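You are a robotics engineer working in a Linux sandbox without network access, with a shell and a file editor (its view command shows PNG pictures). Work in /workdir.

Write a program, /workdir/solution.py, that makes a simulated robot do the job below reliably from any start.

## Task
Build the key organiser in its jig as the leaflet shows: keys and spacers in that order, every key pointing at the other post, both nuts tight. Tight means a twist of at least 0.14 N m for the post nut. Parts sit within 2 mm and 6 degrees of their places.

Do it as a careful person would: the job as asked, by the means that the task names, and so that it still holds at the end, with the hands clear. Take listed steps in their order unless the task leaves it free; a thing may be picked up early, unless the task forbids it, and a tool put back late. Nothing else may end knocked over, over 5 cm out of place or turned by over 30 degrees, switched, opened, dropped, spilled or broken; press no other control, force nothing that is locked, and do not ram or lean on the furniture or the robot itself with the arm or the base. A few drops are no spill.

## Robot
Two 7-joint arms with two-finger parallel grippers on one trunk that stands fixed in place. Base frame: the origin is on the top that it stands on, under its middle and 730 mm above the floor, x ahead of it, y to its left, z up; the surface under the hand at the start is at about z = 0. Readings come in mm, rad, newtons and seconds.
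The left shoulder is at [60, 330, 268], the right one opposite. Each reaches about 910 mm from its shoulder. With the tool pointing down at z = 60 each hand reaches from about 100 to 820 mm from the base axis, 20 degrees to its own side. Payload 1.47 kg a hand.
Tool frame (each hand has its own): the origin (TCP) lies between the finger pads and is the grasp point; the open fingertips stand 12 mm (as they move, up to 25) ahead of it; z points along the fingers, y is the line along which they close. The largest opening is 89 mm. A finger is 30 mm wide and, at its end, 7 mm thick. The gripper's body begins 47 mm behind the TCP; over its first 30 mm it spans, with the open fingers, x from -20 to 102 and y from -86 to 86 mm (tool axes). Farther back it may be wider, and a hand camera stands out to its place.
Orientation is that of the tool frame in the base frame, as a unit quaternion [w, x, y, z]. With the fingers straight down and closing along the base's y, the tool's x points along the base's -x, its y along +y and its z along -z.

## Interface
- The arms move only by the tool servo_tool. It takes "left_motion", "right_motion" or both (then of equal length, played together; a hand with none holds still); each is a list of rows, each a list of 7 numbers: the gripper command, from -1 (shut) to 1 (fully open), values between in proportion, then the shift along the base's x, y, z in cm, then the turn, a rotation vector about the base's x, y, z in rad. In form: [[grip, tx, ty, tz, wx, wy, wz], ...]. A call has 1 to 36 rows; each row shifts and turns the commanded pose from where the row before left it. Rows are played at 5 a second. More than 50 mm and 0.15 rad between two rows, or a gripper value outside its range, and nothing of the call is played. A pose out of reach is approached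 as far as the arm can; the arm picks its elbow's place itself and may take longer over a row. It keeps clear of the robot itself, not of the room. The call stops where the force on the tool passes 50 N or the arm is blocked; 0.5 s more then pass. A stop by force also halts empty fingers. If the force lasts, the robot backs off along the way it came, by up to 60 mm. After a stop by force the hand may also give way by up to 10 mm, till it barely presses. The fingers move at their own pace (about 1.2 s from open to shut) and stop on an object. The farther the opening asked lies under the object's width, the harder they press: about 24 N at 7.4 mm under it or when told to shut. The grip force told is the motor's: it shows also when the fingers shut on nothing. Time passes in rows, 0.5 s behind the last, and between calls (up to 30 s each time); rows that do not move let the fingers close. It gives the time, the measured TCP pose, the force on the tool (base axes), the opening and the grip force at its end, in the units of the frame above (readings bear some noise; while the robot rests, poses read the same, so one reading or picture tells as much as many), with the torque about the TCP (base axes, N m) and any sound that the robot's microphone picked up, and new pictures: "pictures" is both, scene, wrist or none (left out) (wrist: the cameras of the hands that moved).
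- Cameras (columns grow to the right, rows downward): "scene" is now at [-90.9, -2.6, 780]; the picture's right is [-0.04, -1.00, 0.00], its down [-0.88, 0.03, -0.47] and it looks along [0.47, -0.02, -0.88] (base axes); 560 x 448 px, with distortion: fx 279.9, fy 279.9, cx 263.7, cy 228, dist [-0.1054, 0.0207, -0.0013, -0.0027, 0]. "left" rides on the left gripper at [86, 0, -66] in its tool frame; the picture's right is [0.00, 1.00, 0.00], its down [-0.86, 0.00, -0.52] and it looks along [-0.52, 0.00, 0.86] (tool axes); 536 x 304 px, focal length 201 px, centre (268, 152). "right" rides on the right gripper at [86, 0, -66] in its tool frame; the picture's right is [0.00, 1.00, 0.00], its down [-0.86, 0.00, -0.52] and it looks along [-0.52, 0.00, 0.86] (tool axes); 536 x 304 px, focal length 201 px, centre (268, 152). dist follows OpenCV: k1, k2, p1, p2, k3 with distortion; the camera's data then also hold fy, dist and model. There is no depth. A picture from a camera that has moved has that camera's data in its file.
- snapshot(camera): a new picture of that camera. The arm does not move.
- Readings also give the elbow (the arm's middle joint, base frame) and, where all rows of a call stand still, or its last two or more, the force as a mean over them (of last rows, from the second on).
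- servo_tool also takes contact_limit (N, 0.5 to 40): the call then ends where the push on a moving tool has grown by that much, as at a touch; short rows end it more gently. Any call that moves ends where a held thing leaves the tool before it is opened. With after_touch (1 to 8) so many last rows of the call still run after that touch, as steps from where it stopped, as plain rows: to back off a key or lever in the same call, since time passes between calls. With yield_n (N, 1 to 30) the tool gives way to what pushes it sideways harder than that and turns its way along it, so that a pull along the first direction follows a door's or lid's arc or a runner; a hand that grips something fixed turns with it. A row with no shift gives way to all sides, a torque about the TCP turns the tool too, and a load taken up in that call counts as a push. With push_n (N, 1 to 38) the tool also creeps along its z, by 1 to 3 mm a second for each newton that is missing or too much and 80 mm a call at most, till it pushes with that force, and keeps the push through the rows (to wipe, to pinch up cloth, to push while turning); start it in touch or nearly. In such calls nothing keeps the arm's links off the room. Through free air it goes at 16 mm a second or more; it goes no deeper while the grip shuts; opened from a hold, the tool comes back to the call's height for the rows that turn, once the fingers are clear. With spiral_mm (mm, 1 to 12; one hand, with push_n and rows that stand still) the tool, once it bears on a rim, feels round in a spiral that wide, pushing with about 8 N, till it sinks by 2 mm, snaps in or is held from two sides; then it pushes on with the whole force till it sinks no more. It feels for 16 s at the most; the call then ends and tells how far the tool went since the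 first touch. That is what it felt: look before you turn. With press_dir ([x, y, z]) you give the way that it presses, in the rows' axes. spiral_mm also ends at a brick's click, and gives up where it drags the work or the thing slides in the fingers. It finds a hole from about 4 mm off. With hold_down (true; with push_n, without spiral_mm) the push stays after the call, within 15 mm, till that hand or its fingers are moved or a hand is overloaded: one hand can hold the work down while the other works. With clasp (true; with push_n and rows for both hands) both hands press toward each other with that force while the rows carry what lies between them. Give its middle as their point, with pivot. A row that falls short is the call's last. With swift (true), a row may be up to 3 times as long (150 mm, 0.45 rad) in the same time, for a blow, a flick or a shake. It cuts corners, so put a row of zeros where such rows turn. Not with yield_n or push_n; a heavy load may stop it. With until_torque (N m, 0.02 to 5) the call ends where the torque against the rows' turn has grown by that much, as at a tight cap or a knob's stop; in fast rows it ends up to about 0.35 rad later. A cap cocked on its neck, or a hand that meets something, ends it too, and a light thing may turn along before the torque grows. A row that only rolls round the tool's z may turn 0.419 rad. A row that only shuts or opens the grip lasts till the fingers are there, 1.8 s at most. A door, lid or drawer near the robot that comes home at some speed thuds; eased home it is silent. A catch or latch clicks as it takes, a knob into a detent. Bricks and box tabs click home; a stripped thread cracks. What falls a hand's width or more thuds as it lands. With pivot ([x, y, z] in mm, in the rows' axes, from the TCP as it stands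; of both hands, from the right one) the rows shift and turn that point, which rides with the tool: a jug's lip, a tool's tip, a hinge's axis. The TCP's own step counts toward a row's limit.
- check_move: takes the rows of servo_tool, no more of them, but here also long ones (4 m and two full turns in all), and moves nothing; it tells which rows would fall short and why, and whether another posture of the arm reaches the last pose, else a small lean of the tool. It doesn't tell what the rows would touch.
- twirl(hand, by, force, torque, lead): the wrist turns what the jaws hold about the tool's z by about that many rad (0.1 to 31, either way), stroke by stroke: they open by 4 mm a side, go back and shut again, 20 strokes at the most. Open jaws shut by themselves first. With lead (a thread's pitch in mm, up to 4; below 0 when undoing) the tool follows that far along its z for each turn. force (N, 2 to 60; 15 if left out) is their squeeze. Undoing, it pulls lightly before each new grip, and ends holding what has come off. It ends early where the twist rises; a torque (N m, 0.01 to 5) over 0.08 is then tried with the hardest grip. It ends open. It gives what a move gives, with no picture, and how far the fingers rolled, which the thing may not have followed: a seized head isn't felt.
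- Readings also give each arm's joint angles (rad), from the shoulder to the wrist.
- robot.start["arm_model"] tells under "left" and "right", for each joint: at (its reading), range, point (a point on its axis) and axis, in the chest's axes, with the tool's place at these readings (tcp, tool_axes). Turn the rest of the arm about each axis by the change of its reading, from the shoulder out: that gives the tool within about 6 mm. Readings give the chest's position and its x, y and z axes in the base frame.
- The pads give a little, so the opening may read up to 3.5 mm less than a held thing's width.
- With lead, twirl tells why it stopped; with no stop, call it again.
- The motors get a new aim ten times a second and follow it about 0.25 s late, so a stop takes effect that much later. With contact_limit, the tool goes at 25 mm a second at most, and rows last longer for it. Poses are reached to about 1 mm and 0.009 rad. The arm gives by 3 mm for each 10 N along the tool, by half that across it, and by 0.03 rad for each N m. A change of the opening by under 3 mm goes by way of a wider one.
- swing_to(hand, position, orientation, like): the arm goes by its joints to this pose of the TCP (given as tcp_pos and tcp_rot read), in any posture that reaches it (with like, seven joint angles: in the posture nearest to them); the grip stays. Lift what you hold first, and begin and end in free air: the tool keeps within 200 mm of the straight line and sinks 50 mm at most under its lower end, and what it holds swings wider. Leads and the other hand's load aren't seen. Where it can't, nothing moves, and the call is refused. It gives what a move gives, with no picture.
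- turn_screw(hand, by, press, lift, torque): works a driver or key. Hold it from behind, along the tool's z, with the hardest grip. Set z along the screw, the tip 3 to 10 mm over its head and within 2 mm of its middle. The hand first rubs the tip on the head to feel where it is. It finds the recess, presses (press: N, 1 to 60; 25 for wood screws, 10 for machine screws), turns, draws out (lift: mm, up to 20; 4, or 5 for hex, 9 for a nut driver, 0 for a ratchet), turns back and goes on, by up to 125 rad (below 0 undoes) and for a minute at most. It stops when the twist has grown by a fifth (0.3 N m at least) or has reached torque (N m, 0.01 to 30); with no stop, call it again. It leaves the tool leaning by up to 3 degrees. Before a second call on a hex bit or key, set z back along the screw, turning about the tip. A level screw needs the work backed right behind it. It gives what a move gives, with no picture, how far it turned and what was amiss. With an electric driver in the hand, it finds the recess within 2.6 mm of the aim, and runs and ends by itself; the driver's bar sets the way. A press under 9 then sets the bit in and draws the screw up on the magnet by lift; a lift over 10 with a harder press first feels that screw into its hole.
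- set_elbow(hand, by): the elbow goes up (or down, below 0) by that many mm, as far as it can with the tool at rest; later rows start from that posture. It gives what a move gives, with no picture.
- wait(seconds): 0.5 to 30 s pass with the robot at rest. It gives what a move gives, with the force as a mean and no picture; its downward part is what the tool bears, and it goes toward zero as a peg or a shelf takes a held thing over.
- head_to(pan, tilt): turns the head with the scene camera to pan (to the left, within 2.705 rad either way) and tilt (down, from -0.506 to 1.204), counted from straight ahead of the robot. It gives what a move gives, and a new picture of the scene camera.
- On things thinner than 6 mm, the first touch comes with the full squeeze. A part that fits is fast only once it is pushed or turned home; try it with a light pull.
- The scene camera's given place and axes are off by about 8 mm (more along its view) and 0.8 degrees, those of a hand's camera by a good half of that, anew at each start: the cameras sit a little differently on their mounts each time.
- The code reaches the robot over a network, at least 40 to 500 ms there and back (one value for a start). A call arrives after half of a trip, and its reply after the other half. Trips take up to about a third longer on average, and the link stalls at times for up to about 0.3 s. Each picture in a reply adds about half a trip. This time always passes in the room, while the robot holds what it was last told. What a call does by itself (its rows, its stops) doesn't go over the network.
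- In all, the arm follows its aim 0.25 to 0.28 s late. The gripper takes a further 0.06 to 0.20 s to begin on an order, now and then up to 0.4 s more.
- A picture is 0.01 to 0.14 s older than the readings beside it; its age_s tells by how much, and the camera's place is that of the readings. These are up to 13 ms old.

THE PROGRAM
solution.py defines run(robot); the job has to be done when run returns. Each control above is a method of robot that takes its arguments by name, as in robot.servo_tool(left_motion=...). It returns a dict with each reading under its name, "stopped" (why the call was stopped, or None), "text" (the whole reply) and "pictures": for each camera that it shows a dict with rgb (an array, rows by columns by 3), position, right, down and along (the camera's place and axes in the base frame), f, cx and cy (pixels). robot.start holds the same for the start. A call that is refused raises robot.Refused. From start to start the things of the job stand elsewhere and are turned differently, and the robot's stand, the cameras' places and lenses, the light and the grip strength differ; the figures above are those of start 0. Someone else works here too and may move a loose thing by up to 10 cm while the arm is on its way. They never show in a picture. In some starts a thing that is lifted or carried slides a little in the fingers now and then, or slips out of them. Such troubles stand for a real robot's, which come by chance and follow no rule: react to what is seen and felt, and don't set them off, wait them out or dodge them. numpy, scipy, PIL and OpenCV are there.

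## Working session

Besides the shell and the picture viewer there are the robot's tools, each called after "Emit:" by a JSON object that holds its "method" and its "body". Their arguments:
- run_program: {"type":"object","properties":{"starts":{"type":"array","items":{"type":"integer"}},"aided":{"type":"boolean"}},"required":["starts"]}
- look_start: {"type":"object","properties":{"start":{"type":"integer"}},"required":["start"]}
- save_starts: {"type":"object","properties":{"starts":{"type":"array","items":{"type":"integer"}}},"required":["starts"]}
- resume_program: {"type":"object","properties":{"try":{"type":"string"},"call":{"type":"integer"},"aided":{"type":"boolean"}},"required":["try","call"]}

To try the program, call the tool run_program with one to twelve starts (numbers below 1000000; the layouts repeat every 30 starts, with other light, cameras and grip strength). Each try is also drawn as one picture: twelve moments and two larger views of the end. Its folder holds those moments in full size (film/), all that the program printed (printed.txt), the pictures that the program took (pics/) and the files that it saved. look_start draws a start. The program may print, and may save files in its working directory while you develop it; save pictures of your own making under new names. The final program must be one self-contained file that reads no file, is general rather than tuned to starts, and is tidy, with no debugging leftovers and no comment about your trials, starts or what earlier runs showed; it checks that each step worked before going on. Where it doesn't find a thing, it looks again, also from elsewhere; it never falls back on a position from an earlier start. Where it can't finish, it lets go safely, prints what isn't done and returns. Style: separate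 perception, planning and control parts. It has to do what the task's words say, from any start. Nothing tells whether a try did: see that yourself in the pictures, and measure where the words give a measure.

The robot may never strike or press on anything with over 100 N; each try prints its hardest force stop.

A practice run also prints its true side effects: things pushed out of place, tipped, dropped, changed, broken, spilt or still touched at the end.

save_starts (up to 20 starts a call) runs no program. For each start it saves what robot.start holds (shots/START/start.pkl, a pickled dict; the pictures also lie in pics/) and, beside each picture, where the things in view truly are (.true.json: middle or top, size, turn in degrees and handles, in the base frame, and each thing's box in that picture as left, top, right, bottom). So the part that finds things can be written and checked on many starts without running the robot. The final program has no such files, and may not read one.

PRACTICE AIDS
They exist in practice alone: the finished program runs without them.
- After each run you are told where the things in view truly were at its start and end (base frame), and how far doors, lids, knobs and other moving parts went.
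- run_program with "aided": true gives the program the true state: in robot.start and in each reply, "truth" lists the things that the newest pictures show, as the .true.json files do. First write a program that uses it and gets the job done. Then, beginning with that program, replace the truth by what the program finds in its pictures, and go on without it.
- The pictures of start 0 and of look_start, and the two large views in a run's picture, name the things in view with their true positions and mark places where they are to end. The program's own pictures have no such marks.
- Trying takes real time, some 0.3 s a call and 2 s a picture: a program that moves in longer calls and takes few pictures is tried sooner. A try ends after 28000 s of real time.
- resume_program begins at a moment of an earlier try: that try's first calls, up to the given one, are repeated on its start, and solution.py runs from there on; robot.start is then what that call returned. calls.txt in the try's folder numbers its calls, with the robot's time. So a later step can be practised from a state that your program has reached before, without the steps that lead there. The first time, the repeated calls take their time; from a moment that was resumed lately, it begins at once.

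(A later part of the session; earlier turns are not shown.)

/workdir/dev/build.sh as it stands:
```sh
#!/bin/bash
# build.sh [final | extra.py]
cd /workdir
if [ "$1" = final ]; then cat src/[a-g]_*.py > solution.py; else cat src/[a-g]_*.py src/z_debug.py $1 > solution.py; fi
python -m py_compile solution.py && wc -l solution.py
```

Emit:
{"method": "run_program", "body": {"starts": [126,134,141,127,129,131,133,136,138,140,143,145], "aided": true}}

```text
start 126: the program ran to its end; ended at 1451 s after 764 calls; force stops 0; side effects: none; picture: runs/033_start126/film.png
truly, at the start (base frame, mm): house key middle [410.0, 178.0, 25.0], turned -90.0 degrees; key spacer middle [410.0, -294.0, 25.0], turned -90.0 degrees; house key middle [290.0, 78.0, 25.0], turned -90.0 degrees; key spacer middle [410.0, -349.0, 25.0], turned -90.0 degrees; house key middle [410.0, 78.0, 25.0], turned -90.0 degrees; key spacer middle [410.0, -404.0, 25.0], turned -90.0 degrees; house key middle [290.0, 178.0, 25.0], turned -90.0 degrees; key spacer middle [350.0, -321.0, 25.0], turned -90.0 degrees; house key middle [350.0, 128.0, 25.0], turned -90.0 degrees; key spacer middle [350.0, -376.0, 25.0], turned -90.0 degrees; organiser cover middle [255.0, -104.0, 25.0], turned -90.0 degrees; post nut middle [190.0, -302.0, 5.0], turned -41.0 degrees; post nut middle [242.0, -356.0, 20.0], turned 58.0 degrees; organiser back middle [345.0, -121.0, 52.0], turned -90.0 degrees; key organiser work board middle [350.0, -104.0, 19.0], turned -90.0 degrees; key organiser leaflet middle [628.0, -83.0, 133.0], turned -90.0 degrees
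truly, at the end (base frame, mm): organiser cover middle [345.0, -104.0, 61.0], turned -90.0 degrees; post nut middle [345.0, -72.0, 68.0], turned 81.0 degrees; post nut middle [345.0, -136.0, 68.0], turned 19.0 degrees; label feeder middle [246.0, 711.0, 38.0], turned -90.0 degrees; key fob box middle [30.0, 674.0, 11.0], turned 1.0 degrees; organiser back middle [345.0, -121.0, 51.0], turned -90.0 degrees; key organiser work board middle [350.0, -104.0, 19.0], turned -90.0 degrees
[393] spacer on the post by the ring (layer 3): it slipped out of the right hand
[597] white key on the far post (layer 5): it slipped out of the left hand
[1104] nut on the far post (layer 7): it slipped out of the right hand

start 134: the program ran to its end; ended at 1355 s after 764 calls; force stops 0; side effects: none; picture: runs/033_start134/film.png
truly, at the start (base frame, mm): house key middle [360.0, 278.0, 25.0], turned -90.0 degrees; key spacer middle [360.0, -194.0, 25.0], turned -90.0 degrees; house key middle [240.0, 178.0, 25.0], turned -90.0 degrees; key spacer middle [360.0, -249.0, 25.0], turned -90.0 degrees; house key middle [360.0, 178.0, 25.0], turned -90.0 degrees; key spacer middle [360.0, -304.0, 25.0], turned -90.0 degrees; house key middle [240.0, 278.0, 25.0], turned -90.0 degrees; key spacer middle [300.0, -221.0, 25.0], turned -90.0 degrees; house key middle [300.0, 228.0, 25.0], turned -90.0 degrees; key spacer middle [300.0, -276.0, 25.0], turned -90.0 degrees; organiser cover middle [205.0, -4.0, 25.0], turned -90.0 degrees; post nut middle [114.0, -168.0, 10.0], turned 89.0 degrees; post nut middle [248.0, -293.0, 20.0], turned 178.0 degrees; key organiser leaflet middle [569.0, 72.0, 133.0], turned -91.0 degrees; organiser back middle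 [295.0, -21.0, 52.0], turned -90.0 degrees; key organiser work board middle [300.0, -4.0, 19.0], turned -90.0 degrees
truly, at the end (base frame, mm): organiser cover middle [294.0, -3.0, 61.0], turned -90.0 degrees; post nut middle [294.0, 28.0, 68.0], turned -73.0 degrees; post nut middle [295.0, -36.0, 68.0], turned 143.0 degrees; label feeder middle [196.0, 811.0, 38.0], turned -90.0 degrees
[223] blue key on the post by the ring (layer 2): it slipped out of the left hand
[608] spacer on the post by the ring (layer 5): it slipped out of the right hand
[724] cover on both posts (layer 6): it slipped out of the left hand

start 141: the program ran to its end; ended at 1308 s after 733 calls; force stops 0; side effects: none; picture: runs/033_start141/film.png
truly, at the start (base frame, mm): house key middle [360.0, 278.0, 25.0], turned -90.0 degrees; key spacer middle [360.0, -194.0, 25.0], turned -90.0 degrees; house key middle [240.0, 178.0, 25.0], turned -90.0 degrees; key spacer middle [360.0, -249.0, 25.0], turned -90.0 degrees; house key middle [360.0, 178.0, 25.0], turned -90.0 degrees; key spacer middle [360.0, -304.0, 25.0], turned -90.0 degrees; house key middle [240.0, 278.0, 25.0], turned -90.0 degrees; key spacer middle [300.0, -221.0, 25.0], turned -90.0 degrees; house key middle [300.0, 228.0, 25.0], turned -90.0 degrees; key spacer middle [300.0, -276.0, 25.0], turned -90.0 degrees; organiser cover middle [205.0, -4.0, 25.0], turned -90.0 degrees; post nut middle [198.0, -125.0, 20.0], turned -23.0 degrees; post nut middle [211.0, -241.0, 20.0], turned -180.0 degrees; key organiser leaflet middle [581.0, -55.0, 133.0], turned -92.0 degrees; organiser back middle [295.0, -21.0, 52.0], turned -90.0 degrees; key organiser work board middle [300.0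, -4.0, 19.0], turned -90.0 degrees
truly, at the end (base frame, mm): organiser cover middle [294.0, -4.0, 61.0], turned -91.0 degrees; post nut middle [294.0, -36.0, 68.0], turned 72.0 degrees; post nut middle [295.0, 28.0, 68.0], turned 149.0 degrees; label feeder middle [196.0, 811.0, 38.0], turned -90.0 degrees
[286] spacer on the far post (layer 2): it slipped out of the right hand
[579] white key on the far post (layer 5): it slipped out of the left hand
[638] the key has slid in the fingers
[796] nut on the post by the ring (layer 7): it slipped out of the right hand
[864] the nut has slid in the fingers

start 127: the program ran to its end; ended at 1705 s after 881 calls; force stops 0; side effects: none; picture: runs/033_start127/film.png
truly, at the start (base frame, mm): house key middle [410.0, 328.0, 25.0], turned -90.0 degrees; key spacer middle [410.0, -144.0, 25.0], turned -90.0 degrees; house key middle [290.0, 228.0, 25.0], turned -90.0 degrees; key spacer middle [410.0, -199.0, 25.0], turned -90.0 degrees; house key middle [410.0, 228.0, 25.0], turned -90.0 degrees; key spacer middle [410.0, -254.0, 25.0], turned -90.0 degrees; house key middle [290.0, 328.0, 25.0], turned -90.0 degrees; key spacer middle [350.0, -171.0, 25.0], turned -90.0 degrees; house key middle [350.0, 278.0, 25.0], turned -90.0 degrees; key spacer middle [350.0, -226.0, 25.0], turned -90.0 degrees; organiser cover middle [255.0, 46.0, 25.0], turned -90.0 degrees; post nut middle [187.0, -96.0, 5.0], turned -175.0 degrees; post nut middle [189.0, -200.0, 5.0], turned 178.0 degrees; organiser back middle [345.0, 29.0, 52.0], turned -90.0 degrees; key organiser work board middle [350.0, 46.0, 19.0], turned -90.0 degrees; key organiser leaflet middle [629.0, 33.0, 133.0], turned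 -89.0 degrees
truly, at the end (base frame, mm): organiser cover middle [345.0, 46.0, 61.0], turned -90.0 degrees; post nut middle [344.0, 14.0, 68.0], turned 125.0 degrees; post nut middle [344.0, 78.0, 68.0], turned 128.0 degrees
[315] spacer on the far post (layer 2): it slipped out of the right hand
[432] yellow key on the far post (layer 3): it slipped out of the left hand
[853] cover on both posts (layer 6): it slipped out of the left hand
[883] the board has moved
[1003] cover on both posts (layer 6): it slipped out of the left hand
[1071] the cover has slid in the fingers

start 129: the program ran to its end; ended at 1600 s after 863 calls; force stops 0; side effects: none; picture: runs/033_start129/film.png
truly, at the start (base frame, mm): house key middle [360.0, 328.0, 25.0], turned -90.0 degrees; key spacer middle [360.0, -144.0, 25.0], turned -90.0 degrees; house key middle [240.0, 228.0, 25.0], turned -90.0 degrees; key spacer middle [360.0, -199.0, 25.0], turned -90.0 degrees; house key middle [360.0, 228.0, 25.0], turned -90.0 degrees; key spacer middle [360.0, -254.0, 25.0], turned -90.0 degrees; house key middle [240.0, 328.0, 25.0], turned -90.0 degrees; key spacer middle [300.0, -171.0, 25.0], turned -90.0 degrees; house key middle [300.0, 278.0, 25.0], turned -90.0 degrees; key spacer middle [300.0, -226.0, 25.0], turned -90.0 degrees; organiser cover middle [205.0, 46.0, 25.0], turned -90.0 degrees; post nut middle [213.0, -44.0, 20.0], turned 178.0 degrees; post nut middle [263.0, -218.0, 20.0], turned -109.0 degrees; key organiser leaflet middle [589.0, 69.0, 133.0], turned -90.0 degrees; organiser back middle [295.0, 29.0, 52.0], turned -90.0 degrees; key organiser work board middle [300.0, 46.0, 19.0], turned -90.0 degrees
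truly, at the end (base frame, mm): organiser cover middle [292.0, 47.0, 61.0], turned -90.0 degrees; post nut middle [292.0, 15.0, 68.0], turned 130.0 degrees; post nut middle [292.0, 79.0, 68.0], turned 159.0 degrees
[158] red key on the far post (layer 1): it slipped out of the left hand
[315] spacer on the post by the ring (layer 1): it slipped out of the right hand
[524] blue key on the post by the ring (layer 2): its hole did not go over the post
[552] the board has moved
[991] cover on both posts (layer 6): it slipped out of the left hand

start 131: the program ran to its end; ended at 1529 s after 770 calls; force stops 0; side effects: none; picture: runs/033_start131/film.png
truly, at the start (base frame, mm): house key middle [410.0, 178.0, 25.0], turned -90.0 degrees; key spacer middle [410.0, -294.0, 25.0], turned -90.0 degrees; house key middle [290.0, 78.0, 25.0], turned -90.0 degrees; key spacer middle [410.0, -349.0, 25.0], turned -90.0 degrees; house key middle [410.0, 78.0, 25.0], turned -90.0 degrees; key spacer middle [410.0, -404.0, 25.0], turned -90.0 degrees; house key middle [290.0, 178.0, 25.0], turned -90.0 degrees; key spacer middle [350.0, -321.0, 25.0], turned -90.0 degrees; house key middle [350.0, 128.0, 25.0], turned -90.0 degrees; key spacer middle [350.0, -376.0, 25.0], turned -90.0 degrees; organiser cover middle [255.0, -104.0, 25.0], turned -90.0 degrees; post nut middle [301.0, -268.0, 20.0], turned 151.0 degrees; post nut middle [201.0, -339.0, 20.0], turned 166.0 degrees; organiser back middle [345.0, -121.0, 52.0], turned -90.0 degrees; key organiser work board middle [350.0, -104.0, 19.0], turned -90.0 degrees; key organiser leaflet middle [620.0, -117.0, 133.0], turned -88.0 degrees
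truly, at the end (base frame, mm): organiser cover middle [345.0, -105.0, 61.0], turned -89.0 degrees; post nut middle [345.0, -72.0, 68.0], turned 155.0 degrees; post nut middle [345.0, -136.0, 68.0], turned -142.0 degrees; label feeder middle [246.0, 711.0, 38.0], turned -90.0 degrees; organiser back middle [345.0, -121.0, 51.0], turned -89.0 degrees; key fob box middle [30.0, 674.0, 11.0], turned 1.0 degrees; key organiser work board middle [350.0, -104.0, 19.0], turned -90.0 degrees
[347] spacer on the far post (layer 2): it slipped out of the right hand
[465] yellow key on the far post (layer 3): it slipped out of the left hand
[1180] nut on the far post (layer 7): it slipped out of the right hand
[1264] the nut has slid in the fingers

start 133: the program ran to its end; ended at 1565 s after 882 calls; force stops 0; side effects: none; picture: runs/033_start133/film.png
truly, at the start (base frame, mm): house key middle [410.0, 328.0, 25.0], turned -90.0 degrees; key spacer middle [410.0, -144.0, 25.0], turned -90.0 degrees; house key middle [290.0, 228.0, 25.0], turned -90.0 degrees; key spacer middle [410.0, -199.0, 25.0], turned -90.0 degrees; house key middle [410.0, 228.0, 25.0], turned -90.0 degrees; key spacer middle [410.0, -254.0, 25.0], turned -90.0 degrees; house key middle [290.0, 328.0, 25.0], turned -90.0 degrees; key spacer middle [350.0, -171.0, 25.0], turned -90.0 degrees; house key middle [350.0, 278.0, 25.0], turned -90.0 degrees; key spacer middle [350.0, -226.0, 25.0], turned -90.0 degrees; organiser cover middle [255.0, 46.0, 25.0], turned -90.0 degrees; post nut middle [245.0, -129.0, 20.0], turned -103.0 degrees; post nut middle [187.0, -228.0, 10.0], turned 89.0 degrees; organiser back middle [345.0, 29.0, 52.0], turned -90.0 degrees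; key organiser leaflet middle [625.0, 65.0, 133.0], turned -91.0 degrees; key organiser work board middle [350.0, 46.0, 19.0], turned -90.0 degrees
truly, at the end (base frame, mm): organiser cover middle [343.0, 46.0, 61.0], turned -90.0 degrees; post nut middle [343.0, 14.0, 68.0], turned -151.0 degrees; post nut middle [343.0, 78.0, 68.0], turned 58.0 degrees
[449] white key on the far post (layer 5): it slipped out of the left hand
[547] spacer on the post by the ring (layer 5): it slipped out of the right hand
[673] cover on both posts (layer 6): it slipped out of the left hand
[801] cover on both posts (layer 6): it slipped out of the left hand
[880] cover on both posts (layer 6): it slipped out of the left hand
[1202] nut on the far post (layer 7): the fingers met something on their way down
[1229] the board has moved

start 136: the program ran to its end; ended at 1538 s after 913 calls; force stops 0; side effects: none; picture: runs/033_start136/film.png
truly, at the start (base frame, mm): house key middle [360.0, 278.0, 25.0], turned -90.0 degrees; key spacer middle [360.0, -194.0, 25.0], turned -90.0 degrees; house key middle [240.0, 178.0, 25.0], turned -90.0 degrees; key spacer middle [360.0, -249.0, 25.0], turned -90.0 degrees; house key middle [360.0, 178.0, 25.0], turned -90.0 degrees; key spacer middle [360.0, -304.0, 25.0], turned -90.0 degrees; house key middle [240.0, 278.0, 25.0], turned -90.0 degrees; key spacer middle [300.0, -221.0, 25.0], turned -90.0 degrees; house key middle [300.0, 228.0, 25.0], turned -90.0 degrees; key spacer middle [300.0, -276.0, 25.0], turned -90.0 degrees; organiser cover middle [205.0, -4.0, 25.0], turned -90.0 degrees; post nut middle [249.0, -174.0, 20.0], turned 45.0 degrees; post nut middle [204.0, -293.0, 20.0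], turned -61.0 degrees; key organiser leaflet middle [574.0, 34.0, 133.0], turned -90.0 degrees; organiser back middle [295.0, -21.0, 52.0], turned -90.0 degrees; key organiser work board middle [300.0, -4.0, 19.0], turned -90.0 degrees
truly, at the end (base frame, mm): organiser cover middle [284.0, -4.0, 61.0], turned -91.0 degrees; post nut middle [283.0, 29.0, 68.0], turned -1.0 degrees; post nut middle [283.0, -35.0, 68.0], turned -6.0 degrees; label feeder middle [196.0, 811.0, 38.0], turned -90.0 degrees
[131] red key on the far post (layer 1): it slipped out of the left hand
[385] blue key on the post by the ring (layer 2): its hole did not go over the post
[410] the board has moved
[670] spacer on the far post (layer 4): it slipped out of the right hand
[875] cover on both posts (layer 6): it slipped out of the left hand

start 138: the program ran to its end; ended at 1337 s after 728 calls; force stops 0; side effects: none; picture: runs/033_start138/film.png
truly, at the start (base frame, mm): house key middle [360.0, 228.0, 25.0], turned -90.0 degrees; key spacer middle [360.0, -244.0, 25.0], turned -90.0 degrees; house key middle [240.0, 128.0, 25.0], turned -90.0 degrees; key spacer middle [360.0, -299.0, 25.0], turned -90.0 degrees; house key middle [360.0, 128.0, 25.0], turned -90.0 degrees; key spacer middle [360.0, -354.0, 25.0], turned -90.0 degrees; house key middle [240.0, 228.0, 25.0], turned -90.0 degrees; key spacer middle [300.0, -271.0, 25.0], turned -90.0 degrees; house key middle [300.0, 178.0, 25.0], turned -90.0 degrees; key spacer middle [300.0, -326.0, 25.0], turned -90.0 degrees; organiser cover middle [205.0, -54.0, 25.0], turned -90.0 degrees; post nut middle [283.0, -169.0, 20.0], turned -8.0 degrees; post nut middle [257.0, -305.0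, 20.0], turned 137.0 degrees; key organiser leaflet middle [576.0, 17.0, 133.0], turned -91.0 degrees; organiser back middle [295.0, -71.0, 52.0], turned -90.0 degrees; key organiser work board middle [300.0, -54.0, 19.0], turned -90.0 degrees
truly, at the end (base frame, mm): organiser cover middle [295.0, -54.0, 61.0], turned -90.0 degrees; post nut middle [295.0, -85.0, 68.0], turned -42.0 degrees; post nut middle [295.0, -21.0, 68.0], turned 101.0 degrees; organiser back middle [295.0, -71.0, 51.0], turned -89.0 degrees
[186] spacer on the post by the ring (layer 1): it slipped out of the right hand
[599] white key on the far post (layer 5): it slipped out of the left hand
[1043] nut on the far post (layer 7): it slipped out of the right hand

start 140: the program ran to its end; ended at 1311 s after 704 calls; force stops 0; side effects: none; picture: runs/033_start140/film.png
truly, at the start (base frame, mm): house key middle [410.0, 228.0, 25.0], turned -90.0 degrees; key spacer middle [410.0, -244.0, 25.0], turned -90.0 degrees; house key middle [290.0, 128.0, 25.0], turned -90.0 degrees; key spacer middle [410.0, -299.0, 25.0], turned -90.0 degrees; house key middle [410.0, 128.0, 25.0], turned -90.0 degrees; key spacer middle [410.0, -354.0, 25.0], turned -90.0 degrees; house key middle [290.0, 228.0, 25.0], turned -90.0 degrees; key spacer middle [350.0, -271.0, 25.0], turned -90.0 degrees; house key middle [350.0, 178.0, 25.0], turned -90.0 degrees; key spacer middle [350.0, -326.0, 25.0], turned -90.0 degrees; organiser cover middle [255.0, -54.0, 25.0], turned -90.0 degrees; post nut middle [332.0, -221.0, 20.0], turned -106.0 degrees; post nut middle [262.0, -312.0, 20.0], turned -79.0 degrees; organiser back middle [345.0, -71.0, 52.0], turned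 -90.0 degrees; key organiser work board middle [350.0, -54.0, 19.0], turned -90.0 degrees; key organiser leaflet middle [625.0, -100.0, 133.0], turned -90.0 degrees
truly, at the end (base frame, mm): organiser cover middle [345.0, -53.0, 61.0], turned -89.0 degrees; post nut middle [345.0, -85.0, 68.0], turned -147.0 degrees; post nut middle [345.0, -21.0, 68.0], turned -110.0 degrees; label feeder middle [246.0, 761.0, 38.0], turned -90.0 degrees; key fob box middle [30.0, 724.0, 11.0], turned 1.0 degrees; organiser back middle [345.0, -71.0, 51.0], turned -89.0 degrees
[338] spacer on the post by the ring (layer 3): it slipped out of the right hand
[538] white key on the far post (layer 5): it slipped out of the left hand
[741] nut on the post by the ring (layer 7): the right hand fell short of its aim
[811] nut on the post by the ring (layer 7): it slipped out of the right hand

start 143: the program ran to its end; ended at 2286 s after 1180 calls; force stops 0; side effects: none; picture: runs/033_start143/film.png
truly, at the start (base frame, mm): house key middle [410.0, 278.0, 25.0], turned -90.0 degrees; key spacer middle [410.0, -194.0, 25.0], turned -90.0 degrees; house key middle [290.0, 178.0, 25.0], turned -90.0 degrees; key spacer middle [410.0, -249.0, 25.0], turned -90.0 degrees; house key middle [410.0, 178.0, 25.0], turned -90.0 degrees; key spacer middle [410.0, -304.0, 25.0], turned -90.0 degrees; house key middle [290.0, 278.0, 25.0], turned -90.0 degrees; key spacer middle [350.0, -221.0, 25.0], turned -90.0 degrees; house key middle [350.0, 228.0, 25.0], turned -90.0 degrees; key spacer middle [350.0, -276.0, 25.0], turned -90.0 degrees; organiser cover middle [255.0, -4.0, 25.0], turned -90.0 degrees; post nut middle [222.0, -233.0, 20.0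], turned -143.0 degrees; post nut middle [207.0, -297.0, 20.0], turned 33.0 degrees; organiser back middle [345.0, -21.0, 52.0], turned -90.0 degrees; key organiser work board middle [350.0, -4.0, 19.0], turned -90.0 degrees; key organiser leaflet middle [633.0, -3.0, 133.0], turned -90.0 degrees
truly, at the end (base frame, mm): organiser cover middle [331.0, -3.0, 61.0], turned -91.0 degrees; post nut middle [331.0, -35.0, 68.0], turned -173.0 degrees; post nut middle [331.0, 29.0, 68.0], turned 91.0 degrees; label feeder middle [246.0, 811.0, 38.0], turned -90.0 degrees
[156] red key on the far post (layer 1): it slipped out of the left hand
[602] spacer on the post by the ring (layer 3): its hole did not go over the post
[633] the board has moved
[680] spacer on the post by the ring (layer 3): it slipped out of the right hand
[1123] spacer on the post by the ring (layer 5): no such part was found
[1244] spacer on the post by the ring (layer 5): the fingers did not get it
[1600] cover on both posts (layer 6): it slipped out of the left hand

start 145: the program ran to its end; ended at 1489 s after 850 calls; force stops 0; side effects: none; picture: runs/033_start145/film.png
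truly, at the start (base frame, mm): house key middle [410.0, 228.0, 25.0], turned -90.0 degrees; key spacer middle [410.0, -244.0, 25.0], turned -90.0 degrees; house key middle [290.0, 128.0, 25.0], turned -90.0 degrees; key spacer middle [410.0, -299.0, 25.0], turned -90.0 degrees; house key middle [410.0, 128.0, 25.0], turned -90.0 degrees; key spacer middle [410.0, -354.0, 25.0], turned -90.0 degrees; house key middle [290.0, 228.0, 25.0], turned -90.0 degrees; key spacer middle [350.0, -271.0, 25.0], turned -90.0 degrees; house key middle [350.0, 178.0, 25.0], turned -90.0 degrees; key spacer middle [350.0, -326.0, 25.0], turned -90.0 degrees; organiser cover middle [255.0, -54.0, 25.0], turned -90.0 degrees; post nut middle [236.0, -250.0, 20.0], turned -66.0 degrees; post nut middle [167.0, -292.0, 5.0], turned 67.0 degrees; key organiser leaflet middle [631.0, -80.0, 133.0], turned -92.0 degrees; organiser back middle [345.0, -71.0, 52.0], turned -90.0 degrees; key organiser work board middle [350.0, -54.0, 19.0], turned -90.0 degrees
truly, at the end (base frame, mm): key spacer middle [332.0, -86.0, 41.0], turned -90.0 degrees; organiser cover middle [334.0, -54.0, 61.0], turned -90.0 degrees; post nut middle [333.0, -85.0, 68.0], turned 2.0 degrees; post nut middle [333.0, -21.0, 68.0], turned -174.0 degrees; label feeder middle [246.0, 761.0, 38.0], turned -90.0 degrees; key fob box middle [30.0, 724.0, 11.0], turned 1.0 degrees; organiser back middle [333.0, -70.0, 51.0], turned -90.0 degrees
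[290] yellow key on the far post (layer 3): it slipped out of the left hand
[339] yellow key on the far post (layer 3): the left hand can't get at it
[388] yellow key on the far post (layer 3): the left hand can't get at it
[526] spacer on the post by the ring (layer 3): it slipped out of the right hand
[865] nut on the post by the ring (layer 7): its hole did not go over the post
[889] the board has moved
[925] nut on the post by the ring (layer 7): it slipped out of the right hand
```

```bash
cd /workdir; grep -l "drag\|budge" runs/033_*/log.txt; cat src/z_debug.py; for s in 145 143; do echo == $s; cut -c1-200 runs/033_start$s/log.txt | grep -n "drag\|budge" ; done
```

```text
runs/033_start127/log.txt
runs/033_start129/log.txt
runs/033_start133/log.txt
runs/033_start134/log.txt
runs/033_start136/log.txt
runs/033_start143/log.txt
runs/033_start145/log.txt


# ---- development only
import pickle, time, traceback
_LOG = open('log.txt', 'w'); _PICS = []; _ROBOT = [None]; _T = [0]
np.set_printoptions(suppress=True, precision=2, linewidth=200)
def dbg(*a):
    _LOG.write('[%6.1f] ' % _T[0] + ' '.join(str(np.round(x, 2)) if isinstance(x, (float, np.floating, np.ndarray)) else str(x) for x in a) + '\n'); _LOG.flush()
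_print = print
def print(*a):
    dbg('PRINT', *a)
    if not str(a[0]).startswith('done'): _print('[%d]' % _T[0], *a)
_read0 = Arm._read
def _read(self, reply):
    _read0(self, reply); _T[0] = reply.get('time', 0)
    if reply.get('stopped') and 'touch' not in reply['stopped'] and 'as much as was asked' not in reply['stopped']: dbg('  STOP', self.side, reply['stopped'][:150], self.pose.origin, self.force)
    for l in reply['text'].split('\n'):
        if 'out of reach' in l or 'sound' in l or 'heard' in l or 'microphone' in l: dbg('  TEXT', l[:200])
Arm._read = _read
_view0 = Arm._view
def _view(self):
    v = _view0(self); v.id = len(_PICS); v.truth = self.reply.get('truth') or []
    d = dict(self.reply['pictures'][self.side]); d.update(side=self.side, tcp=(self.pose.origin, self.pose.axes), opening=self.opening, truth=v.truth, mount=(self.mount.pose.origin, self.mount.pose.axes), lift=self.mount.lift, t=_T[0], q=self.joints, load=self.held_width,
        mat=self.mat and (self.mat.origin, self.mat.axes), jig=self.jig and (self.jig.origin, self.jig.axes))
    _PICS.append(d)
    with open('pics.pkl', 'ab') as f: pickle.dump(d, f)
    return v
Arm._view = _view
def _near(v, p, r=25):
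    return [(t['name'][:12], t['centre'], t.get('yaw'), t.get('tilt')) for t in sorted(v.truth, key=lambda t: length(np.array(t.get('centre', [0, 0, 0])) - p))[:2] if 'centre' in t and length(np.array(t['centre']) - p) < r]
def _wrap(name, report, cls=None):
    f = getattr(cls, name) if cls else globals()[name]
    def g(*a, **k):
        t = _T[0]; r = f(*a, **k)
        try: dbg(name, *report(r, *a), '(%.0fs)' % (_T[0] - t))
        except Exception as e: dbg(name, 'dbg error', repr(e))
        return r
    setattr(cls, name, g) if cls else globals().__setitem__(name, g)
_wrap('apply', lambda r, s: (r and r.origin, s.support, s.numbers[:6], s.mat.origin, s.mat.yaw, [len(x[0]) for x in s.sightings]), Calibration)
_wrap('find_jig', lambda r, v, m: (r.origin, r.yaw))
_wrap('find_parts', lambda r, v, room: ('#%d' % v.id, '; '.join(f"{p.name} {np.round(p.pose.origin[:2]).astype(int)} {p.score:.2f}" for p in r)))
_wrap('measure_flat', lambda r, v, p: ('#%d' % v[0].id, r.name, r.pose.origin, r.pose.yaw, 'up', r.pose.axes[2, 2], 'score', r.score, _near(v[-1], r.pose.origin, 15)))
_wrap('measure_nut', lambda r, v, p, room: ('#%d+%d' % (v[0].id, len(v)), r.pose.origin, r.pose.axes[:, 2], 'score', r.score, r.doubtful, hole_darkness(v, r.pose, room), hole_darkness(v, r.pose @ Pose(axes=turn('x', 180)), room), _near(v[-1], r.pose.origin, 15)))
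_wrap('measure_held', lambda r, v, k, e: ('#%d' % v.id, k.name, 'expected', e.origin, e.yaw, 'seen', r[0].origin, r[0].yaw, 'score', r[1], 'w', v.opening, 'tool', v.tool.origin, [(n, v.tool.local(c).round(1).tolist(), y, t) for n, c, y, t in _near(v, v.tool.place(e.origin), 18)[:1]]))
_wrap('measure_on_post', lambda r, v, k, s: ('#%d' % v.id, k.name, 'height', r[0], 'score', r[1], colour_name(v, s.shifted(k.height / 2 * UP)), [(t['name'][:9], t['centre'], t['yaw'], t['tilt']) for t in v.truth if 'centre' in t and length((np.array(t['centre']) - s.origin)[:2]) < 75 and t['centre'][2] > 30 and ('key' in t['name'] and 'organiser' not in t['name'] or abs(t['centre'][2] - s.origin[2]) < 2.5)]))
_wrap('measure_key_turn', lambda r, v, s: ('#%d' % v.id, r[0], 'score', r[1]))
_wrap('find_post', lambda r, a, aim, m, d: (r, a.pose.place(m) - aim.pose.place(m), a.force), Arm)
_wrap('slide_down', lambda r, a, z: (r, a.force), Arm)
_wrap('shut_on', lambda r, a, k: (r, a.opening, a.pose.origin, round(a.aim.yaw), round(a.aim.pitch), a.force, a.reply[a.side + '_finger_force']), Arm)
_wrap('touch_down', lambda r, a, aim, h: (r, a.force), Arm)
_wrap('line_up_keys', lambda r, j, a, *t: (t,), Job)
_wrap('budge', lambda r, j, a, p: (r, p.name, p.pose.origin, [(x.position.round(1).tolist(), round(x.yaw)) for x in j.failed_aims[-1:]], a.pose.origin), Job)
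_wrap('drag', lambda r, a, s: (r, s, a.force), Arm)
_wrap('turn_elbow_out', lambda r, a, p: (a.joints,), Arm)
_wrap('follow_board', lambda r, j, a: (a.mat.origin, a.jig.origin, a.jig.yaw), Job)
_wrap('find_strays', lambda r, v, room, k, c: ('#%d' % v.id, c, [(p.pose.origin.round().tolist(), round(p.score, 2)) for p in r]))
_wrap('recover', lambda r, j, *a: (r,), Job)
_wrap('press_home', lambda r, j, a, *t: (), Job)
_wrap('open', lambda r, a, w: (w, a.opening, a.pose.origin, a.force), Arm) if 1 else None
_wrap('_twirl', lambda r, a, b, t, f: (b, t, f, a.force, a.reply.get(a.side + '_ft_torque'), a.pose.origin, round(a.aim.yaw), a.reply.get('fingers rolled'), a.reply.get('strokes'), a.opening), Arm)
_wrap('set_down', lambda r, j, a, p, h, pitch=0: (pitch, h.origin, a.pose.origin, round(a.aim.yaw)), Job)
_wrap('park', lambda r, a: (a.side, a.joints), Arm) if False else None
_run0 = run
def run(robot):
    t = time.time()
    try: _run0(robot)
    except Exception:
        dbg(traceback.format_exc()); _print(traceback.format_exc()[-600:])
    dbg('END real', time.time() - t)
== 145
65:[ 339.7] budge False yellow key [359.97  22.8   19.29] [] [357.8  22.9  98.8] (0s)
74:[ 388.2] budge False yellow key [360.62  22.6   21.13] [] [359.2  23.9  97.4] (0s)
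82:[ 459.1] budge True yellow key [358.3  21.5  24. ] [([352.6, 30.4, 40.2], -88)] [377.   32.1 114.1] (23s)
== 143
179:[1052.9] budge True spacer [303.93 -61.83  30.94] [([308.4, -70.8, 63.6], -90)] [282.8 -71.6 113.7] (21s)
200:[1092.2] budge True spacer [309.41 -45.33  47.4 ] [([302.0, -31.6, 83.6], -45)] [254.3 -80.3 114.1] (36s)
222:[1119.4] budge True spacer [304.39 -61.29  31.8 ] [([307.5, -64.4, 63.6], -135)] [287.5 -46.8 114.3] (24s)
234:[1218.1] budge True spacer [304.85 -45.69  24.  ] [([298.2, -53.2, 76.6], -158)] [271.7   6.6 114.5] (34s)
251:[1357.2] budge True spacer [304.97 -45.44  24.  ] [([298.3, -52.9, 76.6], 23)] [269.9   7.4 113.9] (28s)
263:[1450.7] budge True spacer [305.39 -45.19  47.4 ] [([297.9, -31.4, 83.6], 135)] [249.3 -78.9 114.4] (29s)
282:[1483.1] budge True spacer [308.46 -60.05  44.89] [([309.2, -70.1, 63.6], 68)] [283.5 -61.1 113.8] (28s)
```

```bash
cd /workdir && for s in 127 129 133 134 136; do echo == $s; cut -c1-200 runs/033_start$s/log.txt | grep -n "drag\|budge" ; done; echo; cut -c1-230 runs/033_start143/log.txt | sed -n 165,300p | grep -v "\] open\|apply\|find_strays"
```

```text
== 127
156:[ 937.2] drag False [ -0.29 -80.     0.  ] [-0.4  1.3  3.3] (16s)
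157:[ 939.4] budge True cover [284.74  44.81  16.99] [([284.7, 24.8, 43.4], 90)] [285.1 -31.3 114.9] (33s)
== 129
180:[1068.3] drag False [-0.38 80.    0.  ] [ 0.9 -0.2  2.9] (16s)
181:[1070.4] budge True cover [238.22  47.74  17.51] [([238.1, 67.7, 43.9], 90)] [238.9 124.3 114.8] (26s)
== 133
155:[ 748.8] drag False [ 0.73 80.    0.  ] [-1.  -1.3  2.7] (15s)
156:[ 750.6] budge True cover [289.17  46.6   17.18] [([289.4, 66.6, 43.6], 89)] [288.9 122.6 114.5] (27s)
== 134
157:[ 795.4] drag False [ 2.9  79.95  0.  ] [-0.1 -0.7  3.8] (15s)
158:[ 797.2] budge True cover [243.6   -1.05  16.91] [([244.3, 18.9, 43.3], 88)] [247.   75.1 114.4] (26s)
== 136
173:[ 953.0] drag False [ -0.65 -80.     0.  ] [0.4 0.6 3.7] (15s)
174:[ 954.9] budge True cover [214.72  -3.21  20.27] [([214.6, -23.2, 46.7], 90)] [214.3 -80.5 113.9] (31s)

[1052.9] budge True spacer [303.93 -61.83  30.94] [([308.4, -70.8, 63.6], -90)] [282.8 -71.6 113.7] (21s)
[1055.7] find_parts #115 cover [241  -2] 0.81; nut [310 -58] 0.47 (0s)
[1092.2] budge True spacer [309.41 -45.33  47.4 ] [([302.0, -31.6, 83.6], -45)] [254.3 -80.3 114.1] (36s)
[1095.6] find_parts #116 cover [241  -1] 0.79; nut [310 -57] 0.48 (0s)
[1119.4] budge True spacer [304.39 -61.29  31.8 ] [([307.5, -64.4, 63.6], -135)] [287.5 -46.8 114.3] (24s)
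[1123.6] find_parts #117 cover [241  -2] 0.79; nut [310 -54] 0.47 (0s)
[1123.6] PRINT spacer on the post by the ring (layer 5): no such part was found
[1127.5] find_parts #118 cover [240  -2] 0.75; spacer [305 -55] 0.50; nut [ 208 -226] 1.22 (0s)
[1154.5] follow_board [335.94  -3.6   15.  ] [331.19  -3.16  69.2 ] 89.14 (27s)
[1170.2] find_parts #127 cover [241  -2] 0.77; nut [ 208 -223] 0.97; nut [310 -54] 0.52 (0s)
[1170.2] recover False (45s)
[1173.1] find_parts #128 cover [241  -1] 0.79; spacer [304 -59] 0.44 (0s)
[1176.7] find_parts #129 cover [241  -1] 0.76; nut [ 192 -289] 1.09; nut [ 207 -226] 1.22; nut [309 -56] 0.49 (0s)
[1180.1] find_parts #130 cover [242  -3] 0.79; nut [ 204 -225] 1.24; nut [308 -54] 0.41 (0s)
[1184.4] find_parts #131 spacer [305 -46] 0.29; spacer [309 -62] 0.52; nut [ 192 -292] 1.10; nut [ 207 -229] 1.20 (0s)
[1218.1] budge True spacer [304.85 -45.69  24.  ] [([298.2, -53.2, 76.6], -158)] [271.7   6.6 114.5] (34s)
[1222.7] find_parts #132 cover [241  -2] 0.80; spacer [311 -52] 0.43 (0s)
[1226.3] measure_flat #132 spacer [308.97 -55.14  36.83] 0.0 up 1.0 score 0.34 [('key spacer', [309.0, -55.0, 37.0], -130.0, 0)] (0s)
[1242.6] shut_on False 0.0 [308.6 -55.3  63.7] -150 0 [ 1.  -0.4  0.1] 17.3 (2s)
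[1244.2] PRINT spacer on the post by the ring (layer 5): the fingers did not get it
[1251.3] find_parts #134  (0s)
[1280.2] follow_board [335.41  -3.6   15.  ] [330.57  -3.09  69.2 ] 89.1 (29s)
[1295.5] find_parts #143 cover [240  -2] 0.79; nut [309 -54] 0.53 (0s)
[1295.5] recover False (50s)
[1303.7] find_parts #144 cover [241  -2] 0.80; spacer [304 -59] 0.45 (0s)
[1307.6] find_parts #145 cover [241  -2] 0.77; nut [ 191 -289] 1.10; nut [ 206 -226] 1.24; nut [308 -57] 0.52 (0s)
[1314.7] find_parts #146 cover [241  -3] 0.79; nut [310 -50] 0.54 (0s)
[1322.2] find_parts #147 cover [242  -3] 0.79; nut [ 205 -226] 1.23; nut [309 -53] 0.41 (0s)
[1326.4] find_parts #148 spacer [305 -45] 0.29; spacer [309 -62] 0.53; nut [ 192 -291] 1.12; nut [ 207 -230] 1.21 (0s)
[1357.2] budge True spacer [304.97 -45.44  24.  ] [([298.3, -52.9, 76.6], 23)] [269.9   7.4 113.9] (28s)
[1361.2] find_parts #149 cover [241  -2] 0.77; nut [306 -55] 0.54 (0s)
[1365.1] find_parts #150  (0s)
[1372.4] find_parts #151  (0s)
[1380.3] find_parts #152  (0s)
[1387.5] find_parts #153 cover [242  -1] 0.79; nut [ 191 -290] 1.11; nut [ 204 -228] 1.18; nut [309 -60] 0.47 (0s)
[1394.0] find_parts #154  (0s)
[1400.1] find_parts #155 nut [ 178 -295] 1.12; nut [ 209 -232] 1.21 (0s)
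[1406.4] find_parts #156 cover [241  -4] 0.78; spacer [305 -45] 0.42 (0s)
[1412.7] find_parts #157 nut [ 189 -294] 1.11; nut [ 204 -233] 1.24 (0s)
[1416.3] find_parts #158 nut [ 193 -296] 1.07; nut [ 208 -233] 1.21 (0s)
[1422.1] find_parts #159  (0s)
[1450.7] budge True spacer [305.39 -45.19  47.4 ] [([297.9, -31.4, 83.6], 135)] [249.3 -78.9 114.4] (29s)
[1454.7] find_parts #160 cover [239  -2] 0.78; nut [309 -55] 0.52 (0s)
[1483.1] budge True spacer [308.46 -60.05  44.89] [([309.2, -70.1, 63.6], 68)] [283.5 -61.1 113.8] (28s)
[1486.2] find_parts #161 cover [241  -2] 0.80; spacer [292 -52] 0.50 (0s)
[1490.2] measure_flat #161 spacer [292.66 -53.55  18.13] 0.0 up 1.0 score 0.45 [('key spacer', [293.0, -53.0, 17.0], -136.0, 0)] (0s)
[1504.0] shut_on True 23.5 [286.8 -53.7  40.3] 180 0 [-0.3 -1.2  0.4] 21.5 (2s)
[1517.7] set_down 0.0 [ 5.77 -0.   22.19] [234.9 122.1 113.4] 28 (11s)
[1521.2] find_parts #163 cover [242  -3] 0.78; spacer [228 117] 0.58 (0s)
[1525.0] measure_flat #163 spacer [228.35 117.15  17.03] 0.0 up 1.0 score 0.52 [('key spacer', [229.0, 118.0, 17.0], 71.0, 0)] (0s)
[1534.9] shut_on True 23.7 [228.4 117.4  40.3] 90 0 [-0.5 -0.6 -0.1] 20.7 (2s)
[1539.7] measure_held #165 spacer expected [ 0.19  0.   23.28] -90.16 seen [-0.57  0.48 23.28] -90.16 score 0.4 w 23.7 tool [331.4 -34.7 110.3] [('key spacer', [-0.7, 0.3, 23.3], 70.0, 1)] (0s)
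[1555.7] find_post True [ 0.37 -0.33 -2.68] [ 0.4 -0.3  0.3] (14s)
[1557.9] slide_down True [-0.1 -0.5  1.2] (2s)
[1560.6] measure_on_post #166 spacer height -1.0 score 0.47 black [('house key', [332.0, 11.0, 41.0], -89.0, 0), ('key space', [330.0, -35.0, 41.0], -91.0, 0), ('house key', [330.0, -17.0, 45.0], 90.0, 0), ('key space', [332.0, 29
[1560.6] PRINT done: put the spacer on the post by the ring (layer 5)
```

```bash
cd /workdir && cut -c1-260 runs/033_start145/log.txt | sed -n 55,95p | grep -v "\] open\|apply\|find_strays"
```

```text
[ 283.8] shut_on True 24.5 [410.  143.1  47.5] 89 0 [1.  0.7 0.4] 27.8 (1s)
[ 287.6] INJECT drop key 0.77 [359.8  12.7 113.9]
[ 290.1] PRINT yellow key on the far post (layer 3): it slipped out of the left hand
[ 293.6] find_parts #39 cover [255 -54] 0.78; yellow key [359  23] 0.52; spacer [ 410 -247] 0.55 (0s)
[ 316.3] follow_board [350.08 -54.36  15.  ] [345.31 -53.81  69.2 ] 89.95 (23s)
[ 331.3] find_parts #48 cover [255 -54] 0.78; yellow key [359  23] 0.52 (0s)
[ 331.3] recover False (40s)
[ 336.4] find_parts #49 cover [254 -55] 0.79; yellow key [359  23] 0.66 (0s)
[ 339.7] measure_flat #49 yellow key [359.97  22.8   19.29] -66.77 up 1.0 score 0.25 [] (0s)
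[ 339.7] budge False yellow key [359.97  22.8   19.29] [] [357.8  22.9  98.8] (0s)
[ 339.7] PRINT yellow key on the far post (layer 3): the left hand can't get at it
[ 345.2] find_parts #51 cover [254 -54] 0.82; green key [288 245] 0.39; yellow key [360  25] 0.70 (0s)
[ 366.7] follow_board [350.08 -54.36  15.  ] [345.31 -53.81  69.2 ] 89.95 (22s)
[ 382.3] find_parts #60 cover [254 -54] 0.81; yellow key [360  24] 0.51 (0s)
[ 382.3] recover False (41s)
[ 385.1] find_parts #61 yellow key [360  23] 0.78 (0s)
[ 388.2] measure_flat #61 yellow key [360.62  22.6   21.13] -62.58 up 1.0 score 0.34 [] (0s)
[ 388.2] budge False yellow key [360.62  22.6   21.13] [] [359.2  23.9  97.4] (0s)
[ 388.2] PRINT yellow key on the far post (layer 3): the left hand can't get at it
[ 395.3] find_parts #63 nut [ 168 -292] 0.56 (0s)
[ 418.5] follow_board [349.83 -53.76  15.  ] [345.   -53.43  69.2 ] 89.87 (23s)
[ 433.6] find_parts #72 cover [254 -54] 0.80; yellow key [359  24] 0.50 (0s)
[ 433.6] recover False (44s)
[ 436.1] find_parts #73 cover [254 -53] 0.80; yellow key [358  22] 0.40; nut [ 238 -245] 1.24; nut [ 511 -116] 0.24 (0s)
[ 459.1] budge True yellow key [358.3  21.5  24. ] [([352.6, 30.4, 40.2], -88)] [377.   32.1 114.1] (23s)
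[ 461.6] find_parts #74 cover [254 -54] 0.78; yellow key [399  20] 0.77 (0s)
[ 469.5] find_parts #75 cover [253 -55] 0.72; yellow key [400  21] 0.76 (0s)
[ 472.4] measure_flat #75 yellow key [399.58  20.55  17.15] -96.44 up 1.0 score 0.77 [] (0s)
[ 481.5] shut_on True 24.7 [399.1  21.1  40.6] -276 0 [-0.6  0.2 -0.2] 27.8 (1s)
[ 484.9] measure_held #77 key expected [ 0.43 -0.   23.45] 0.36 seen [ 0.1   0.26 23.45] 0.35 score 0.56 w 24.7 tool [345.2 -24.1 109.2] [('house key', [14.8, 0.3, 24.2], -89.0, 3)] (0s)
[ 498.7] find_post True [ 0.23 -0.58 -2.85] [-0.6 -0.3 -0.7] (12s)
[ 501.5] slide_down True [0.5 0.6 1.7] (3s)
[ 504.1] measure_on_post #78 key height -0.5 score 0.43 yellow [('house key', [346.0, -39.0, 41.0], -89.0, 0), ('house key', [345.0, -68.0, 45.0], 91.0, 0), ('key space', [345.0, -86.0, 41.0], -90.0, 0), ('house key', [346.0, -39.0, 49.0], -89.0, 0), ('key spa
[ 505.6] measure_key_turn #79 1.5 score 1.24 (0s)
[ 505.6] PRINT done: put the yellow key on the far post (layer 3)
[ 512.0] find_parts #80 spacer [ 410 -244] 0.56; nut [ 241 -250] 1.25; nut [ 356 -325] 0.36 (0s)
```

```bash
cd /workdir && dev/build.sh final && cat src/a_geometry.py && ls shots | wc -l && ls shots | head -50 | tr '\n' ' '
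```

```text
1930 solution.py
"""Build the key organiser in its jig: five keys, five spacers, the cover and two nuts.

Lengths are in mm and angles in degrees, in the robot's base frame unless a name says otherwise.
The file has five parts: geometry and the kit, perception, planning, control, and the job itself.
"""
from contextlib import suppress
from dataclasses import astuple, dataclass, replace
from functools import cached_property, partial
from itertools import islice, product

import cv2
import numpy as np
from scipy import ndimage
from scipy.optimize import least_squares
from scipy.spatial.transform import Rotation


# ======================================================================================
# Geometry and the kit
# ======================================================================================

UP = np.array([0.0, 0.0, 1.0])
POINTING_DOWN = np.diag([-1.0, 1.0, -1.0])


class Failure(Exception):
    """Something went wrong that another try may mend."""


class Lost(Failure):
    """The part is neither in the fingers nor where it was put."""


class DeadEnd(Exception):
    """The job can't go on."""


def vec(*numbers):
    return np.array(numbers, float)


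def length(vectors):
    return np.linalg.norm(vectors, axis=-1)


def unit(vectors):
    return vectors / np.maximum(length(vectors), 1e-9)[..., None]


def wrap(angle, period=360.0):
    return (angle + period / 2) % period - period / 2


def turn(axis, angle):
    return Rotation.from_euler(axis, angle, degrees=True).as_matrix()


def heading(vector):
    return float(np.degrees(np.arctan2(vector[1], vector[0])))


def toward(angle):
    return turn("z", angle)[:, 0]


def angle_between(a, b):
    return np.degrees(np.arccos(np.clip(np.sum(unit(a) * unit(b), axis=-1), -1, 1)))


def at_height(point, z):
    return vec(point[0], point[1], z)


def plane_points(xs, ys, z=0.0):
    x, y = np.meshgrid(xs, ys, indexing="ij")
    return np.stack([x, y, np.full_like(x, z, dtype=float)], axis=-1)


def tool_axes(yaw, pitch):
    """Fingers down; a positive pitch leans the wrist toward the yaw's heading and lifts the camera."""
    return turn("z", yaw) @ turn("y", pitch) @ POINTING_DOWN


class Pose:
    """A frame: its origin, and its axes as columns."""

    def __init__(self, origin=(0, 0, 0), axes=np.eye(3)):
        self.origin = np.array(origin, float)
        self.axes = np.array(axes, float)

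    @classmethod
    def level(cls, origin, yaw):
        return cls(origin, turn("z", yaw))

    def __matmul__(self, other):
        return Pose(self.place(other.origin), self.axes @ other.axes)

    def place(self, points):
        return np.asarray(points, float) @ self.axes.T + self.origin

    def local(self, points):
        return (np.asarray(points, float) - self.origin) @ self.axes

    def inverse(self):
        return Pose(-self.origin @ self.axes, self.axes.T)

    def shifted(self, shift):
        return Pose(self.origin + shift, self.axes)

    @property
    def yaw(self):
        return heading(self.axes[:, 0])


@dataclass
class Prism:
    """An outline in a part's own frame, with its outward normals, drawn out from one height to another."""
    points: np.ndarray
    normals: np.ndarray
    low: float
    high: float
    hollow: bool = False
    radius: float = 0.0
    grooved: bool = False

    @classmethod
    def round(cls, x, radius, low, high, span=(0, 360), hollow=False):
        count = max(10, int(np.radians(span[1] - span[0]) * radius / 1.6))
        angles = np.radians(span[0] + (span[1] - span[0]) * (np.arange(count) + 0.5) / count)
        normals = np.stack([np.cos(angles), np.sin(angles), 0 * angles], axis=1)
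        return cls(vec(x, 0, 0) + radius * normals, normals, low, high, hollow, radius)

    @classmethod
    def straight(cls, x0, x1, y, low, high):
        xs = np.linspace(x0, x1, int((x1 - x0) / 1.6) + 1)
        points = np.stack([xs, np.full_like(xs, y), 0 * xs], axis=1)
        return cls(points, np.tile(vec(0, np.sign(y), 0), (len(xs), 1)), low, high)


@dataclass(eq=False)
class Kind:
    """A sort of part. Its frame lies in the middle of what is gripped, with x along its length.

    Discs along it, as place and radius, cover it seen from above. Grips are places along it with its width there.
    Rest is half the length of the block that it is laid out on.
    """
    name: str
    width: float
    height: float
    shape: list
    discs: list
    grips: list = None
    rest: float = 0.0
    hole: float = 0.0
    period: float = 0.0


@dataclass(eq=False)
class Part:
    """A part as it was seen."""
    kind: Kind
    colour: str
    pose: Pose
    score: float = 0.0
    doubtful: bool = False

    @property
    def name(self):
        return f"{self.colour} key" if self.kind is KEY else self.kind.name

    @property
    def spine(self):
        """Points along its middle line."""
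        return self.pose.place([(x, 0, 0) for x, _ in self.kind.discs])

    @property
    def radii(self):
        return vec(*(radius for _, radius in self.kind.discs))

    def rim(self, margin=0.0):
        """Points around it, seen from above."""
        return (self.spine[:, None] + (self.radii + margin)[:, None, None] * RING).reshape(-1, 3)

    def reach(self, way):
        """How far it extends from its middle in a level direction."""
        return ((self.rim() - self.pose.origin) @ way).max()

    def distance(self, point):
        """From its middle to a point, seen from above."""
        return length((self.pose.origin - point)[:2])


RING = np.array([toward(angle) for angle in range(0, 360, 20)])

MAT_HALF = vec(150, 350)
MAT_HEIGHT = 15.0
GRID_PITCH = 25.0
POST_GAP = 64.0
POST_LENGTH = 30.8
BACK_HEIGHT = 23.4
REST_HEIGHT = 10.0
LAYER = 4.0
BLADE_WIDTH = 9.0
THREAD_LEAD = 0.7

STRAP = ([Prism.straight(-34, 34, side, -1.7, 1.7) for side in (-16, 16)]
         + [Prism.round(34, 16, -1.7, 1.7, (-85, 85)), Prism.round(-34, 16, -1.7, 1.7, (95, 265))])
KEY_HEAD = [Prism.round(0, 12.5, -1.6, 1.6, (28, 332)), Prism.round(-3, 2.6, -2, 2, hollow=True)]
KEY_SPINE = [Prism.straight(15, 37, BLADE_WIDTH / 2, -1, 1)]
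NUT_RIM = [Prism.round(0, 9.65, -3.7, 3.7)]
NUT_RIM_OFFSET = 1.0

KEY = Kind("key", 25.0, LAYER, KEY_HEAD + KEY_SPINE, [(0, 12.5)] + [(x, 6.0) for x in (16, 23, 30, 37)],
           grips=[(x, 25.0) for x in (0, 6, -6, 11, -11)] + [(x, BLADE_WIDTH) for x in (30, 36, 42)],
           rest=11.0, hole=-3.0, period=360.0)
SPACER = Kind("spacer", 23.0, LAYER, [Prism.round(0, 11.8, -1.6, 1.6), Prism.round(0, 2.6, -2, 2, hollow=True)],
              [(0, 11.5)], grips=[(x, 23.0) for x in (0, 6, -6, 11, -11)], rest=7.0)
COVER = Kind("cover", 32.0, LAYER, STRAP + [Prism.round(x, 2.6, -2, 2, hollow=True) for x in (-32, 32)],
             [(x, 16.0) for x in np.linspace(-34, 34, 9)], grips=[(x, 32.0) for x in (0, 20, -20, 34, -34, 44, -44)],
             rest=40.0, period=180.0)
NUT = Kind("nut", 19.5, 10.0, [Prism.round(0, 9.6, -4.6, 2.7)], [(0, 9.75)])

# The jig's frame lies midway between the tops of the posts, with x away from the ring.
BACK_SHAPE = [Prism(rim.points, rim.normals, -POST_LENGTH, -POST_LENGTH) for rim in STRAP]
POSTS_SHAPE = [Prism.round(x, 1.9, -7.5, -1.1) for x in (-POST_GAP / 2, POST_GAP / 2)]
JIG_EXTENT = ((-91, 61), (-25, 25))
RING_PLACE = -70.0

# The leaflet's steps, from the bottom up: the key, and whether it goes on the post by the ring.
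LEAFLET = (("red", False), ("blue", True), ("yellow", False), ("green", True), ("white", False))
30
0 1 10 11 12 13 14 15 16 17 18 19 2 20 21 22 23 24 25 26 27 28 29 3 4 5 6 7 8 9 
```

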